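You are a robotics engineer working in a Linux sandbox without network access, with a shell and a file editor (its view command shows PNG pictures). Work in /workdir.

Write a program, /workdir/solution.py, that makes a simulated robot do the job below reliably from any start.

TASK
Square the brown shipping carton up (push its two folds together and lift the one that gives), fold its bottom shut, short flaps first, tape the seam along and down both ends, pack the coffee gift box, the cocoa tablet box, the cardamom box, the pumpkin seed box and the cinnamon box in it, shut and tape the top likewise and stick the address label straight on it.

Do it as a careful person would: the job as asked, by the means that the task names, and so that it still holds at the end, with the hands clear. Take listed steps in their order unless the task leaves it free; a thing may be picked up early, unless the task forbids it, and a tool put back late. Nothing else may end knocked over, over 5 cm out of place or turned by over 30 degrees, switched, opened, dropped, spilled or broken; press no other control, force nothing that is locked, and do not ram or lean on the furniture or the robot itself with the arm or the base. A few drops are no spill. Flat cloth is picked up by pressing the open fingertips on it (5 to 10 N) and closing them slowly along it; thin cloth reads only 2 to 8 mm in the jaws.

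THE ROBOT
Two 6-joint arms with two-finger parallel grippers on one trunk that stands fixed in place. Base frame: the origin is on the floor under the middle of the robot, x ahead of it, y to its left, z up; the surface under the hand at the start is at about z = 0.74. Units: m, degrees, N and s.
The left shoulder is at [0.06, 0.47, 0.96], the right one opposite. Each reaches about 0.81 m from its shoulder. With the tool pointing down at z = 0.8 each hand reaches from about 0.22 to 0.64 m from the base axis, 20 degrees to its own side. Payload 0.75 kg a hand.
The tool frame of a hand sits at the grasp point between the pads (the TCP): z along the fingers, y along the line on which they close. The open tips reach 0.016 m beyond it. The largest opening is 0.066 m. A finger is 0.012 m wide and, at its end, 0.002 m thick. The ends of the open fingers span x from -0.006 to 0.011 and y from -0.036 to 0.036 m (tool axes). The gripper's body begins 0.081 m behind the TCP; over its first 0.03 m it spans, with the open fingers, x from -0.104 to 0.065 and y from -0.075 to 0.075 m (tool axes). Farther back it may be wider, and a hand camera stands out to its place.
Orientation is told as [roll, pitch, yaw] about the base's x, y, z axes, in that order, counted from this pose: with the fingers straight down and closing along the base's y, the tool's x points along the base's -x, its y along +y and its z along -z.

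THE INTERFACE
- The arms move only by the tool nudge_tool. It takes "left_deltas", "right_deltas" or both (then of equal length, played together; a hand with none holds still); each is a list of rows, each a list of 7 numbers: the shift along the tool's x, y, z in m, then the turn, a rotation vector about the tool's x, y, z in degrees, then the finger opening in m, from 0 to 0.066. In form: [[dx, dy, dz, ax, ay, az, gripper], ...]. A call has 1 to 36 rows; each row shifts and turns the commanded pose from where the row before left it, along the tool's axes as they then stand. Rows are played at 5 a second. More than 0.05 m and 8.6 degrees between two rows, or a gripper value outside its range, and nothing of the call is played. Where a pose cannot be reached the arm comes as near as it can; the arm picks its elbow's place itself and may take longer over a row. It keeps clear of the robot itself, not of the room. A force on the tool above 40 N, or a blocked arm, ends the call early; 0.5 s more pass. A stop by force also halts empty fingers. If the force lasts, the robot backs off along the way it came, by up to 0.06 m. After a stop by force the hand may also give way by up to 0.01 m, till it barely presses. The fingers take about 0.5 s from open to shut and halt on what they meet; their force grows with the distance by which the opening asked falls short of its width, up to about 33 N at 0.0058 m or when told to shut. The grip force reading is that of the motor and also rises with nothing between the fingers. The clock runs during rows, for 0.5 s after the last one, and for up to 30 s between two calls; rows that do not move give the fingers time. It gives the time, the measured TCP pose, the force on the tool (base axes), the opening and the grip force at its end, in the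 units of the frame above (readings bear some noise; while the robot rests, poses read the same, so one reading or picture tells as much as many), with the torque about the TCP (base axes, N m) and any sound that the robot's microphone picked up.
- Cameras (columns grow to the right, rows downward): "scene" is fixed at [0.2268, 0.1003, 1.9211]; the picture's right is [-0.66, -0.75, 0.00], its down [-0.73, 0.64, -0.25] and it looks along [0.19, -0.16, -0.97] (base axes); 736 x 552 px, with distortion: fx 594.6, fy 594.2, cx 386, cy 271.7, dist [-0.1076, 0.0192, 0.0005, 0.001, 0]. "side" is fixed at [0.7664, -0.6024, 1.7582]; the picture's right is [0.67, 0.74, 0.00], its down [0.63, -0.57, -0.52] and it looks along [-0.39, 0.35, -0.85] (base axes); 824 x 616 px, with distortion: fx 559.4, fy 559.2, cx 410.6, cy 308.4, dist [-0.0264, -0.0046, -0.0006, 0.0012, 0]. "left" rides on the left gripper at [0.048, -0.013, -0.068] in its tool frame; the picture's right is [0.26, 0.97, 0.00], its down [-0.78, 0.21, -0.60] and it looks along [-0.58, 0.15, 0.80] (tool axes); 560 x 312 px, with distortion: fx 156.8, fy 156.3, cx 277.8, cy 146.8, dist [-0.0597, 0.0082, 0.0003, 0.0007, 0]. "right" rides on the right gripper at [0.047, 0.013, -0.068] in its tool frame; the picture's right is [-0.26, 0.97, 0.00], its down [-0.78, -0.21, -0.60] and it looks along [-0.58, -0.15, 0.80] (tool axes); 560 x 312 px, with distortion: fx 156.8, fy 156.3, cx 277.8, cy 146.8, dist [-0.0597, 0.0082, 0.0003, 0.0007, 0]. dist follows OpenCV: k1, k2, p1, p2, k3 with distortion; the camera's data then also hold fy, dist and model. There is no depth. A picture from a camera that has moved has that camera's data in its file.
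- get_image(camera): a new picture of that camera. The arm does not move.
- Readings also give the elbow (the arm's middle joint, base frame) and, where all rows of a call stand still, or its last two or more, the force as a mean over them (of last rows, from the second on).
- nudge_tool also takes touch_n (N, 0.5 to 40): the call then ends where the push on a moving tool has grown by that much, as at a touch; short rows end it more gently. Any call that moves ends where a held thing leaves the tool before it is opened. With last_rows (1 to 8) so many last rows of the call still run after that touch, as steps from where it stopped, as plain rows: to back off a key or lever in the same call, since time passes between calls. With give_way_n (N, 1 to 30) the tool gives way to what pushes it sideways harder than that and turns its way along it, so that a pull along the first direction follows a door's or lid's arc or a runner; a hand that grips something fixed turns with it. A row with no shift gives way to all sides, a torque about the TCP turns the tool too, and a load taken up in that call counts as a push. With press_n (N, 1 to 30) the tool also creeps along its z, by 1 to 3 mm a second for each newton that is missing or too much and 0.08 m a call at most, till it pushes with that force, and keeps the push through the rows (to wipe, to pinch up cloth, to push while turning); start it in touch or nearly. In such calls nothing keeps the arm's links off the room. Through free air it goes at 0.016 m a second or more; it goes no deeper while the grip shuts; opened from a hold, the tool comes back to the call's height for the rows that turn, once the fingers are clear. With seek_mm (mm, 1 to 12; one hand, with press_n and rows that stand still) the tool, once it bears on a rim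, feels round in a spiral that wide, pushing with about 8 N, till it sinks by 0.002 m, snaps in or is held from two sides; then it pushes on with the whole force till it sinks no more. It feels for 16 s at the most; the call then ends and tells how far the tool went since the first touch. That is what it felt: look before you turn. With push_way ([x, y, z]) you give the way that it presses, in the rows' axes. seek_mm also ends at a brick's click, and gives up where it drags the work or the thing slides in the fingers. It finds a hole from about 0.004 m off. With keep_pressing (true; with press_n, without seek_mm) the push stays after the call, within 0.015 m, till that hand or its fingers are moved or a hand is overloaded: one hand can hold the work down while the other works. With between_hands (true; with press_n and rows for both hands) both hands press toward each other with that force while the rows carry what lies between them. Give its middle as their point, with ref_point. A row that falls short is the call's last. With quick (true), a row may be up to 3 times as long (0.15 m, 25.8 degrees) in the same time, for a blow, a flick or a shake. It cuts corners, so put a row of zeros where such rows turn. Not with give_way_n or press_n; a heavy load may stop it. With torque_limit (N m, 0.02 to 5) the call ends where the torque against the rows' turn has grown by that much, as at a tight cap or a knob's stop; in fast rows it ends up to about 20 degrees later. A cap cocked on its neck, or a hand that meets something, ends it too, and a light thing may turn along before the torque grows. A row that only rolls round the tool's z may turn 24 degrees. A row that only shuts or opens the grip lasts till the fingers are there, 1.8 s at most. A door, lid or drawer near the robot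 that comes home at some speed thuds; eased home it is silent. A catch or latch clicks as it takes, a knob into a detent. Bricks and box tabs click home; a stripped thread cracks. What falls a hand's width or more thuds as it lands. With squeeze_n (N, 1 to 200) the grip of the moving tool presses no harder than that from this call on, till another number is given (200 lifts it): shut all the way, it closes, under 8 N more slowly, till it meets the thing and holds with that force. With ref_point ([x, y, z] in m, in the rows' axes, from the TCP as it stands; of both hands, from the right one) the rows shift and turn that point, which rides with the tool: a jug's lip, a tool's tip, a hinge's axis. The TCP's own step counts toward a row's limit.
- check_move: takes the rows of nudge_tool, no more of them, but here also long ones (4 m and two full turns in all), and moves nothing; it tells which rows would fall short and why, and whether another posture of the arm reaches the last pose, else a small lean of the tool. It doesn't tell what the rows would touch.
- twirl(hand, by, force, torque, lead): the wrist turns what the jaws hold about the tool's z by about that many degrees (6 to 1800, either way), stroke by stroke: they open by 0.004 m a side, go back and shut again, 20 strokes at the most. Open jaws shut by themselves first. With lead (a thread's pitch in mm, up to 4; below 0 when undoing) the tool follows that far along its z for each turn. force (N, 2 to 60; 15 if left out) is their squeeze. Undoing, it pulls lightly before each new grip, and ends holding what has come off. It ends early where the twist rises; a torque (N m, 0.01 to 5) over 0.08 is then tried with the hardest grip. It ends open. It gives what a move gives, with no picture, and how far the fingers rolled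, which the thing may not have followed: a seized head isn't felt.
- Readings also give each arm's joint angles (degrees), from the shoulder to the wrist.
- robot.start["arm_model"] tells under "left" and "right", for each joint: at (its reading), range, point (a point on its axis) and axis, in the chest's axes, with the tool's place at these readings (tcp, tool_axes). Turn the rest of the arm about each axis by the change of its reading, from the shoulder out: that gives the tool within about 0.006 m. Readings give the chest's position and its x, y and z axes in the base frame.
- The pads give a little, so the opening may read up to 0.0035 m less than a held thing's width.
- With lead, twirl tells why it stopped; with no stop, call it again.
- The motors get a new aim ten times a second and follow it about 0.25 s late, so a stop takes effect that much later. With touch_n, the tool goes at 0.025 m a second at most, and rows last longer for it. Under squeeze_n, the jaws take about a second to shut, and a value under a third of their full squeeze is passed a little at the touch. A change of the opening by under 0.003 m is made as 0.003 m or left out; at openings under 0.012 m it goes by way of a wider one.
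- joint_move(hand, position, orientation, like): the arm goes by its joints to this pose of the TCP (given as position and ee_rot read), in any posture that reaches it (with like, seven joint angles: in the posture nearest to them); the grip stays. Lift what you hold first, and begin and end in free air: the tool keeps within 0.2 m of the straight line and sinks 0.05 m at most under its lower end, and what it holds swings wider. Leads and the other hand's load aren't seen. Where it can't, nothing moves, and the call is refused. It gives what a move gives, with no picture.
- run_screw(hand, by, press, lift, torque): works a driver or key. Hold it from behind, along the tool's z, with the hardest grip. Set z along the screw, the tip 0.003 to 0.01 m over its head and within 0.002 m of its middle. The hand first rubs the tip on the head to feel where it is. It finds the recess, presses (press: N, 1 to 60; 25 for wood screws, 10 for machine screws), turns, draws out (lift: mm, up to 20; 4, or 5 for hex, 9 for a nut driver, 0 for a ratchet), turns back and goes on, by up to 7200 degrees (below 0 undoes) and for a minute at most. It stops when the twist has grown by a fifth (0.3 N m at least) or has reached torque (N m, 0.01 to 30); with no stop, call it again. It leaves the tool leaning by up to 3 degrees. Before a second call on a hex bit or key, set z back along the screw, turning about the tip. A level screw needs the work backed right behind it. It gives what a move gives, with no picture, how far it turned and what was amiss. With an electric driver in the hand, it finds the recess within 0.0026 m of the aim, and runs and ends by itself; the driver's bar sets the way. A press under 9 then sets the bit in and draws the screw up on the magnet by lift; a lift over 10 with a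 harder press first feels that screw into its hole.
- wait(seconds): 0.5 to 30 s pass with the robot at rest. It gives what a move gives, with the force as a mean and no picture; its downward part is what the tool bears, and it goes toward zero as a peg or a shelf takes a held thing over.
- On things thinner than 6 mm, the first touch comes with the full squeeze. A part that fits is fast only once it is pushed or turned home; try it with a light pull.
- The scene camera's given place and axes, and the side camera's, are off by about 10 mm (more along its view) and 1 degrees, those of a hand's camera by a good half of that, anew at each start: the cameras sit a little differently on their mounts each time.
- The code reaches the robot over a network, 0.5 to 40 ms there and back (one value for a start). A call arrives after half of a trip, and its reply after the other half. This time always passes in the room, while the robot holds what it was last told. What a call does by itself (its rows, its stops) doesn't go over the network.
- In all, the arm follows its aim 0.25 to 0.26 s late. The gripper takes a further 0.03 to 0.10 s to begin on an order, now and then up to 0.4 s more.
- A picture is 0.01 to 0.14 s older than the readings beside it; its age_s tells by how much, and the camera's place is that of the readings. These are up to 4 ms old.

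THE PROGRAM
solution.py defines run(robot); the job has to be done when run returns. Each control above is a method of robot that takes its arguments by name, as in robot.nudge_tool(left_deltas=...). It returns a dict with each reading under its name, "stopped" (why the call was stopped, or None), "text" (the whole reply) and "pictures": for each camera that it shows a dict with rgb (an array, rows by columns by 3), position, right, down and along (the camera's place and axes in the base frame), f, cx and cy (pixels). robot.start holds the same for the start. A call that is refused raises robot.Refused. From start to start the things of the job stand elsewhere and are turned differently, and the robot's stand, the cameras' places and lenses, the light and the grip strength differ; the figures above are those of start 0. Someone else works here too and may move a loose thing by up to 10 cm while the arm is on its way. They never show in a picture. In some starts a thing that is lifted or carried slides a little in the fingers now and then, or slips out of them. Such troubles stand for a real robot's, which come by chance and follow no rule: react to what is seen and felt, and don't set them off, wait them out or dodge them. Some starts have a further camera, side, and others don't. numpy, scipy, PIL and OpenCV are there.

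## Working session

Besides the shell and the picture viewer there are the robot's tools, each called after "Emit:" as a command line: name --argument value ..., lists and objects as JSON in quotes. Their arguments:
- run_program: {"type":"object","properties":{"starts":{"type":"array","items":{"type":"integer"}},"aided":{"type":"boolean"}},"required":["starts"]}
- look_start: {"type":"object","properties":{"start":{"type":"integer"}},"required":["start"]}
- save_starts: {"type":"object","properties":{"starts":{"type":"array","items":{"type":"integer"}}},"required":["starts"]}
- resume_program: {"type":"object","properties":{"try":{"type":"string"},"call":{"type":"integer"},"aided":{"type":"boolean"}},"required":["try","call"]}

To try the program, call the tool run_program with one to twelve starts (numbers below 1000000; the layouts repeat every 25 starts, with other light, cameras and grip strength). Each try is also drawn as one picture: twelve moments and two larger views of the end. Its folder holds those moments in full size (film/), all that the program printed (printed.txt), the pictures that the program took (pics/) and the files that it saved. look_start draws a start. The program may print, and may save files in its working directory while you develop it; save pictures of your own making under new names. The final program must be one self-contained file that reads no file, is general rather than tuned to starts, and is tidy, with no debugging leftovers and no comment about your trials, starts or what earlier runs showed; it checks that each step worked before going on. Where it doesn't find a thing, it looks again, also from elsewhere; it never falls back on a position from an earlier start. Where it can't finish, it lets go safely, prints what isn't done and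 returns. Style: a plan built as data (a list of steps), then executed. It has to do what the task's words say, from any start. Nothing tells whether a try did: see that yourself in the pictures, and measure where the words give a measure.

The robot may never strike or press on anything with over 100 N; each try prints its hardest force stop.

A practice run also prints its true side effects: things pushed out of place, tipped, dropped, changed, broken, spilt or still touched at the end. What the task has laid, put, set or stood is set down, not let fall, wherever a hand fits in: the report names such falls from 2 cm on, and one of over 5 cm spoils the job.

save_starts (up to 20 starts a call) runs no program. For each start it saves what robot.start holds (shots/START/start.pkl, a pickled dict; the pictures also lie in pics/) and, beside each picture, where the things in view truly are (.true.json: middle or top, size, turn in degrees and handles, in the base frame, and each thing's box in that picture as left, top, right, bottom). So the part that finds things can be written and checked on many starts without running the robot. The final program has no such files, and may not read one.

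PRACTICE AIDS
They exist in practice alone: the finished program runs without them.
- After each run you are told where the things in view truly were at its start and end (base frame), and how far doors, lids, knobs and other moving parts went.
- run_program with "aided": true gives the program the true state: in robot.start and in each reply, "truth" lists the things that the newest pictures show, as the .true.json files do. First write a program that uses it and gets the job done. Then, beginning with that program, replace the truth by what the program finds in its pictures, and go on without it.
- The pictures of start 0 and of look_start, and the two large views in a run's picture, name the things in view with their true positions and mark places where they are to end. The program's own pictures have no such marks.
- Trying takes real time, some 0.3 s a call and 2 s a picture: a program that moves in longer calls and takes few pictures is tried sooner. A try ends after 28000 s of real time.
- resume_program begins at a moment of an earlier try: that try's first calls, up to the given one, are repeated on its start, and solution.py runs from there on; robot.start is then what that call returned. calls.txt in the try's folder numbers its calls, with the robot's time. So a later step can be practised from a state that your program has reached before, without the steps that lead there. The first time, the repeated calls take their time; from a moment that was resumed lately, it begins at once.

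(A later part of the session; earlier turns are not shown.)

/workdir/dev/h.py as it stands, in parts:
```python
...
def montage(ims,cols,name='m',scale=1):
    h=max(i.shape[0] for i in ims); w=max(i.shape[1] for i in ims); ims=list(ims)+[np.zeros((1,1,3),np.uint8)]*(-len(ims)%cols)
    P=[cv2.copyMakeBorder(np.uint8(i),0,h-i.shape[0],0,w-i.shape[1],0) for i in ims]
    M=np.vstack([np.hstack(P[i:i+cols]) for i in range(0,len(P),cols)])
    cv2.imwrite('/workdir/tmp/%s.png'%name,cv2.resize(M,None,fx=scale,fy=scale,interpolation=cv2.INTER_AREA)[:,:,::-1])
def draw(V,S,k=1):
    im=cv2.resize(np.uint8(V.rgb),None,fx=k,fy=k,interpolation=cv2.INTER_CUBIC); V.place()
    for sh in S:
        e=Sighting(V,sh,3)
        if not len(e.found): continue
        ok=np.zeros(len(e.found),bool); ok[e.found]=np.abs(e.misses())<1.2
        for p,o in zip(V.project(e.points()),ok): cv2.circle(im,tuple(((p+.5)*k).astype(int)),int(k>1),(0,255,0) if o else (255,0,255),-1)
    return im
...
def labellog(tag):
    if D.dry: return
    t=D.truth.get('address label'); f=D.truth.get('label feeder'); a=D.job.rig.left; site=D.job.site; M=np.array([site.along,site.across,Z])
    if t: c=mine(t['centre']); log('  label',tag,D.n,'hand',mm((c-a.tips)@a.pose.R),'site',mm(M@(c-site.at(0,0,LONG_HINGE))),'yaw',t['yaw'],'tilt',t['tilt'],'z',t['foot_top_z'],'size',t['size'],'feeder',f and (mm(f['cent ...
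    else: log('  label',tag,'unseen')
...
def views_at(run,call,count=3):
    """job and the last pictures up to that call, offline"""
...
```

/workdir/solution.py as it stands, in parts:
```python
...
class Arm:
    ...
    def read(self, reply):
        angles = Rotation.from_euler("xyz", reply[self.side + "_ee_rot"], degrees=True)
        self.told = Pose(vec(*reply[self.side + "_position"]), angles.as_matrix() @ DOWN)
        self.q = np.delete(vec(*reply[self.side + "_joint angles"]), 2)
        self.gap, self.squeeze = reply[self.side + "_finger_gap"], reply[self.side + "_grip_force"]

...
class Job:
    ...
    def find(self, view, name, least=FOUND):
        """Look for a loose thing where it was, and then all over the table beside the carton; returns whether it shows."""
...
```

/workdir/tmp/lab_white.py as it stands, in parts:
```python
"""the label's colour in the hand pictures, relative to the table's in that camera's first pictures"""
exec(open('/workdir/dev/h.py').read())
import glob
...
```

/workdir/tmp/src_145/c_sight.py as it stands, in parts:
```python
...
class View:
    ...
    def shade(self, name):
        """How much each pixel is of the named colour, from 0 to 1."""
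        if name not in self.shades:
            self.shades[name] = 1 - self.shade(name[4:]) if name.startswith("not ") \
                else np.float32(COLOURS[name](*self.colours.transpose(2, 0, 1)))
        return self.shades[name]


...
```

```bash
cd /workdir; cmp solution.py tmp/solution_145.py && echo is145; sed -n '/^class Sighting/,/^def search/p' src/c_sight.py src/d_things.py | head -120; grep -n -A3 "^def lying_label" src/d_things.py; cat > tmp/lw.py <<'E'
exec(open('/workdir/dev/h.py').read())
job,(V,)=views_at('149_start90021',435,1)
sh=job.loose['address label']; print(job.find(V,'address label'),sh.value,job.eyes.tables)
c=V.colours; k=lambda a:np.dstack([np.clip(a,0,1)*255]*3)
ims=[draw(V,[sh],1),k(V.shade('white')),k((c[...,0]-c[...,1]+.2)/.8),k((c[...,2]+.6)/1.4)]
montage([cv2.resize(np.uint8(i)[0:150,200:380],None,fx=2.5,fy=2.5,interpolation=cv2.INTER_NEAREST) for i in ims],4)
for y in range(10,135,8): print(y,[('%.2f/%.2f'%(c[y,x,0]-c[y,x,1],c[y,x,2])) for x in (235,245,262,290,312,330)])
E
python tmp/lw.py
```

```text
is145
class Sighting:
    """The places where a view shows the edges of a shape, looked for within reach pixels of its outline."""

    def __init__(self, view, shape, reach):
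        view.place()
        self.view, self.shape = view, shape
        self.points, tangents, outward = shape.outline(view)
        self.found = np.zeros(len(tangents), bool)
        self.normals = self.places = np.zeros((0, 2))
        if len(tangents):
            pixels, ahead, beside = (view.project(self.points() + 0.002 * way) for way in (0, tangents, outward))
            normals = (ahead - pixels)[:, ::-1] * (1, -1)
            normals *= (np.sign((normals * (beside - pixels)).sum(1)) / (np.linalg.norm(normals, axis=1) + 1e-12))[:, None]
            self.look_along(pixels, normals, reach)

    def look_along(self, pixels, normals, reach):
        view, offsets = self.view, np.arange(-reach - 5, reach + 5.1, 0.5)
        lines = pixels[:, None] + offsets[:, None] * normals[:, None]
        inside, outside = (ndimage.uniform_filter1d(view.sample(view.shade(name), lines), 5, axis=1)
                           for name in self.shape.colours)
        merit = inside[:, 5:-15] * outside[:, 16:-4] * (1 - 0.5 * outside[:, 5:-15])
        best = np.argmax(merit * (1 - 0.25 * np.abs(offsets[10:-10]) / reach)
                         + 0.1 * (outside[:, 12:-8] - outside[:, 8:-12]), axis=1)
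        places = pixels + offsets[best + 10, None] * normals
        for _ in range(2):
            profile = view.sample(view.rgb, places[:, None] + np.arange(-3, 3.1, 0.5)[:, None] * normals[:, None])
            profile -= profile[:, -2:].mean(1, keepdims=True)
            contrast = profile[:, :2].mean(1)
            share = np.einsum("nkc,nc->nk", profile, contrast) / ((contrast ** 2).sum(1)[:, None] + 1)
            places += (0.5 * np.clip(share, 0, 1).sum(1, keepdims=True) - 3.25) * normals
        self.found = (merit[np.arange(len(best)), best] > 0.45) & (np.linalg.norm(contrast, axis=1) > 12)
        self.normals, self.places = normals[self.found], places[self.found]

    def misses(self):
        """By how many pixels the outline lies outside the edges found for it."""
        self.view.place()
        return ((self.view.project(self.points()[self.found]) - self.places) * self.normals).sum(1)


def fit(pairs, guesses, reaches):
    """Adjust the guesses till, for each pair of view and shape, the outline lies on the edges; returns the sightings."""
    columns = [(guess, k) for guess in guesses for k in np.flatnonzero(guess.spread)]
    spread = vec(*(guess.spread[k] for guess, k in columns))
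    for reach in reaches:
        sightings = [Sighting(view, shape, reach) for view, shape in pairs]
        for scale in (reach / 3, reach / 6):
            misses = [sighting.misses() for sighting in sightings]
            slopes = [np.zeros((len(part), len(columns))) for part in misses]
            for column, (guess, k) in enumerate(columns):
                guess.value[k] += 0.01 * guess.spread[k]
                for sighting, part, slope in zip(sightings, misses, slopes):
                    if len(part) and (guess is sighting.shape or guess in sighting.view.guesses):
                        slope[:, column] = (sighting.misses() - part) / 0.01
                guess.value[k] -= 0.01 * guess.spread[k]
            misses, slopes = np.concatenate(misses), np.vstack(slopes)
            drift, step = vec(*(guess.value[k] - guess.prior[k] for guess, k in columns)) / spread, 0 * spread
            for _ in range(5):
                weighted = slopes.T / (1 + ((misses + slopes @ step) / max(scale, 0.5)) ** 2) / max(reach / 4, 1) ** 2
                step = -np.linalg.solve(weighted @ slopes + np.eye(len(columns)), weighted @ misses + drift)
            for (guess, k), change in zip(columns, step * spread):
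                guess.value[k] += change
    return sightings


def match(sightings, within=1.2):
    """The share of the outline in sight that lies on edges, to within so many pixels."""
    return sum((np.abs(s.misses()) < within).sum() for s in sightings) / (sum(len(s.found) for s in sightings) + 4)


def laid(points, places):
    """For each place (x, y, yaw) the points turned and shifted to it."""
    spots = (points[:, 0] + 1j * points[:, 1]) * np.exp(1j * np.radians(places[:, 2:])) + places[:, :1] + 1j * places[:, 1:2]
    return np.dstack([spots.real, spots.imag, np.broadcast_to(points[:, 2], spots.shape)])


def evidence(view, name, points):
    """How much the view has the colour at rows of points, on average for each row; hidden points count as a third."""
    clear = view.shades["clear"]
    return view.sample(view.shade(name) * clear + (1 - clear) / 3 - 1 / 3, view.project(points)).mean(1) + 1 / 3


def likelihoods(view, shape, places, grain):
    """For each place, how well the colours on both sides of the shape's outline suit its standing there."""
    shown, view.shades["clear"] = view.shades["clear"], np.ones_like(view.shades["clear"])
    points, _, outward = shape.outline(view)
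    view.shades["clear"] = shown
    if not len(outward):
        return np.zeros(len(places))
    every = max(len(outward) // 40, 1)
    return sum(evidence(view, name, laid(((points() + way * grain * outward - shape.centre) @ rot_z(shape.yaw))[::every], places))
               for name, way in zip(shape.colours, (-1, 1))) / 2


class Eyes:
    """Takes pictures and keeps what is known of the cameras."""

    def __init__(self, rig):
        self.rig = rig
        self.scene = Guess([0] * 6, [0.008, 0.008, 0.012, 0.7, 0.7, 0.7])
        self.tables = {}  # the table's colour in each camera

    def look(self, camera="scene"):
        return self.view(camera, self.rig.call("get_image", camera=camera)["pictures"][camera])

    def view(self, camera, picture):
        own = self.rig.arms.get(camera)
        slack = Guess([0] * 6, [0.0007] * 3 + [0.12] * 3)
        view = View(picture, own, [own.mount, own.offsets, own.seat, slack] if own else [self.scene])
        view.hide(np.vstack([arm.blocks(arm.q, arm.gap)[np.r_[:6, 11] if arm is own else slice(None)]
                             for arm in self.rig.arms.values()]))
        self.tables[camera] = view.balance(self.tables.get(camera))
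        return view


# --------------------------------------------------------------------------- the things of the job

LENGTH, WIDTH, FLAP, SHEET = 0.24, 0.17, 0.085, 0.0035  # the carton
LONG_HINGE, SHORT_HINGE = 0.051, 0.047  # from the middle of its walls
LYING = TABLE + SHEET / 2  # the level of the front wall while the carton lies on it
ON_FLAPS = TABLE + LONG_HINGE + FLAP  # the level of the walls' middle, as the carton stands
118:def lying_label(x, y, yaw, z=0.815):
119-    return block(vec(x, y, z), rot_z(yaw), (0.057, 0.038, 0.0002))[None]
120-
121-
  confirm 430 addr hand 0.61
True [  0.5702   0.4133 180.5802] {'scene': array([-0.0998,  0.0516,  4.9964]), 'left': array([-0.0654,  0.0223,  5.0287]), 'right': array([-0.0898,  0.0509,  5.0028])}
10 ['0.10/-0.77', '0.10/-0.75', '0.16/0.41', '0.14/-0.87', '0.15/-0.72', '0.12/-0.73']
18 ['0.14/-0.97', '0.12/-0.78', '0.17/0.31', '0.16/0.42', '0.12/-0.77', '0.13/-0.76']
26 ['0.13/-0.87', '0.14/-0.75', '0.16/0.42', '0.20/-0.05', '0.16/0.43', '0.11/-0.76']
34 ['0.15/-0.89', '0.13/-0.76', '0.16/0.42', '0.16/0.42', '0.16/0.43', '0.12/-0.78']
42 ['0.12/-0.90', '0.12/-0.78', '0.17/0.42', '0.17/0.37', '0.16/0.44', '0.09/-0.79']
50 ['0.16/-0.91', '0.18/-0.58', '0.16/0.43', '0.17/0.42', '0.16/0.44', '0.09/-0.74']
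58 ['0.16/-1.01', '0.16/0.33', '0.17/0.40', '0.17/0.38', '0.16/0.43', '0.09/-0.76']
66 ['0.16/-1.05', '0.18/0.38', '0.18/0.33', '0.16/0.36', '0.16/0.44', '0.10/-0.75']
74 ['0.51/-1.12', '0.21/0.33', '0.18/0.38', '0.18/0.31', '0.15/0.44', '0.09/-0.76']
82 ['0.54/-0.50', '0.24/0.28', '0.19/0.10', '0.17/0.40', '0.16/0.45', '0.03/-0.67']
90 ['0.53/-1.29', '0.26/0.24', '0.24/-0.22', '0.27/-0.24', '0.14/0.11', '-0.02/-0.34']
98 ['0.35/-0.02', '0.28/0.22', '0.28/-0.33', '0.24/-0.08', '0.41/-0.41', '-0.04/-0.07']
106 ['0.37/0.08', '0.28/0.24', '0.21/0.32', '0.31/-0.27', '0.18/-0.76', '-0.06/-0.04']
114 ['0.02/-0.62', '-0.01/-0.54', '0.19/0.19', '0.25/0.27', '-0.07/-0.19', '-0.04/-0.04']
122 ['-0.01/-0.40', '-0.04/-0.30', '-0.01/-0.34', '0.17/0.06', '-0.05/-0.06', '-0.03/-0.02']
130 ['-0.03/-0.26', '-0.05/-0.10', '-0.02/-0.12', '-0.01/-0.14', '-0.05/-0.05', '-0.03/0.01']
```

View /workdir/tmp/m.png

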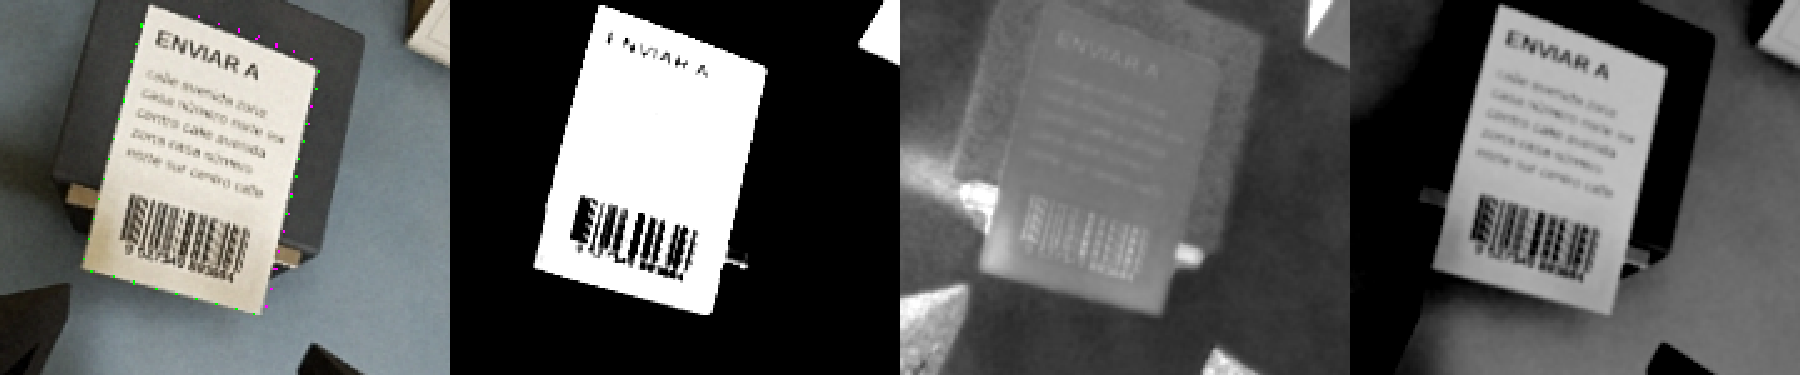

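```bash
cd /workdir && cmp solution.py tmp/solution_145.py && echo same && python -m py_compile solution.py && wc -l solution.py && grep -nE "open\(|truth|pickle|imwrite|np\.save|np\.load" solution.py | head
```

```text
same
2140 solution.py
```

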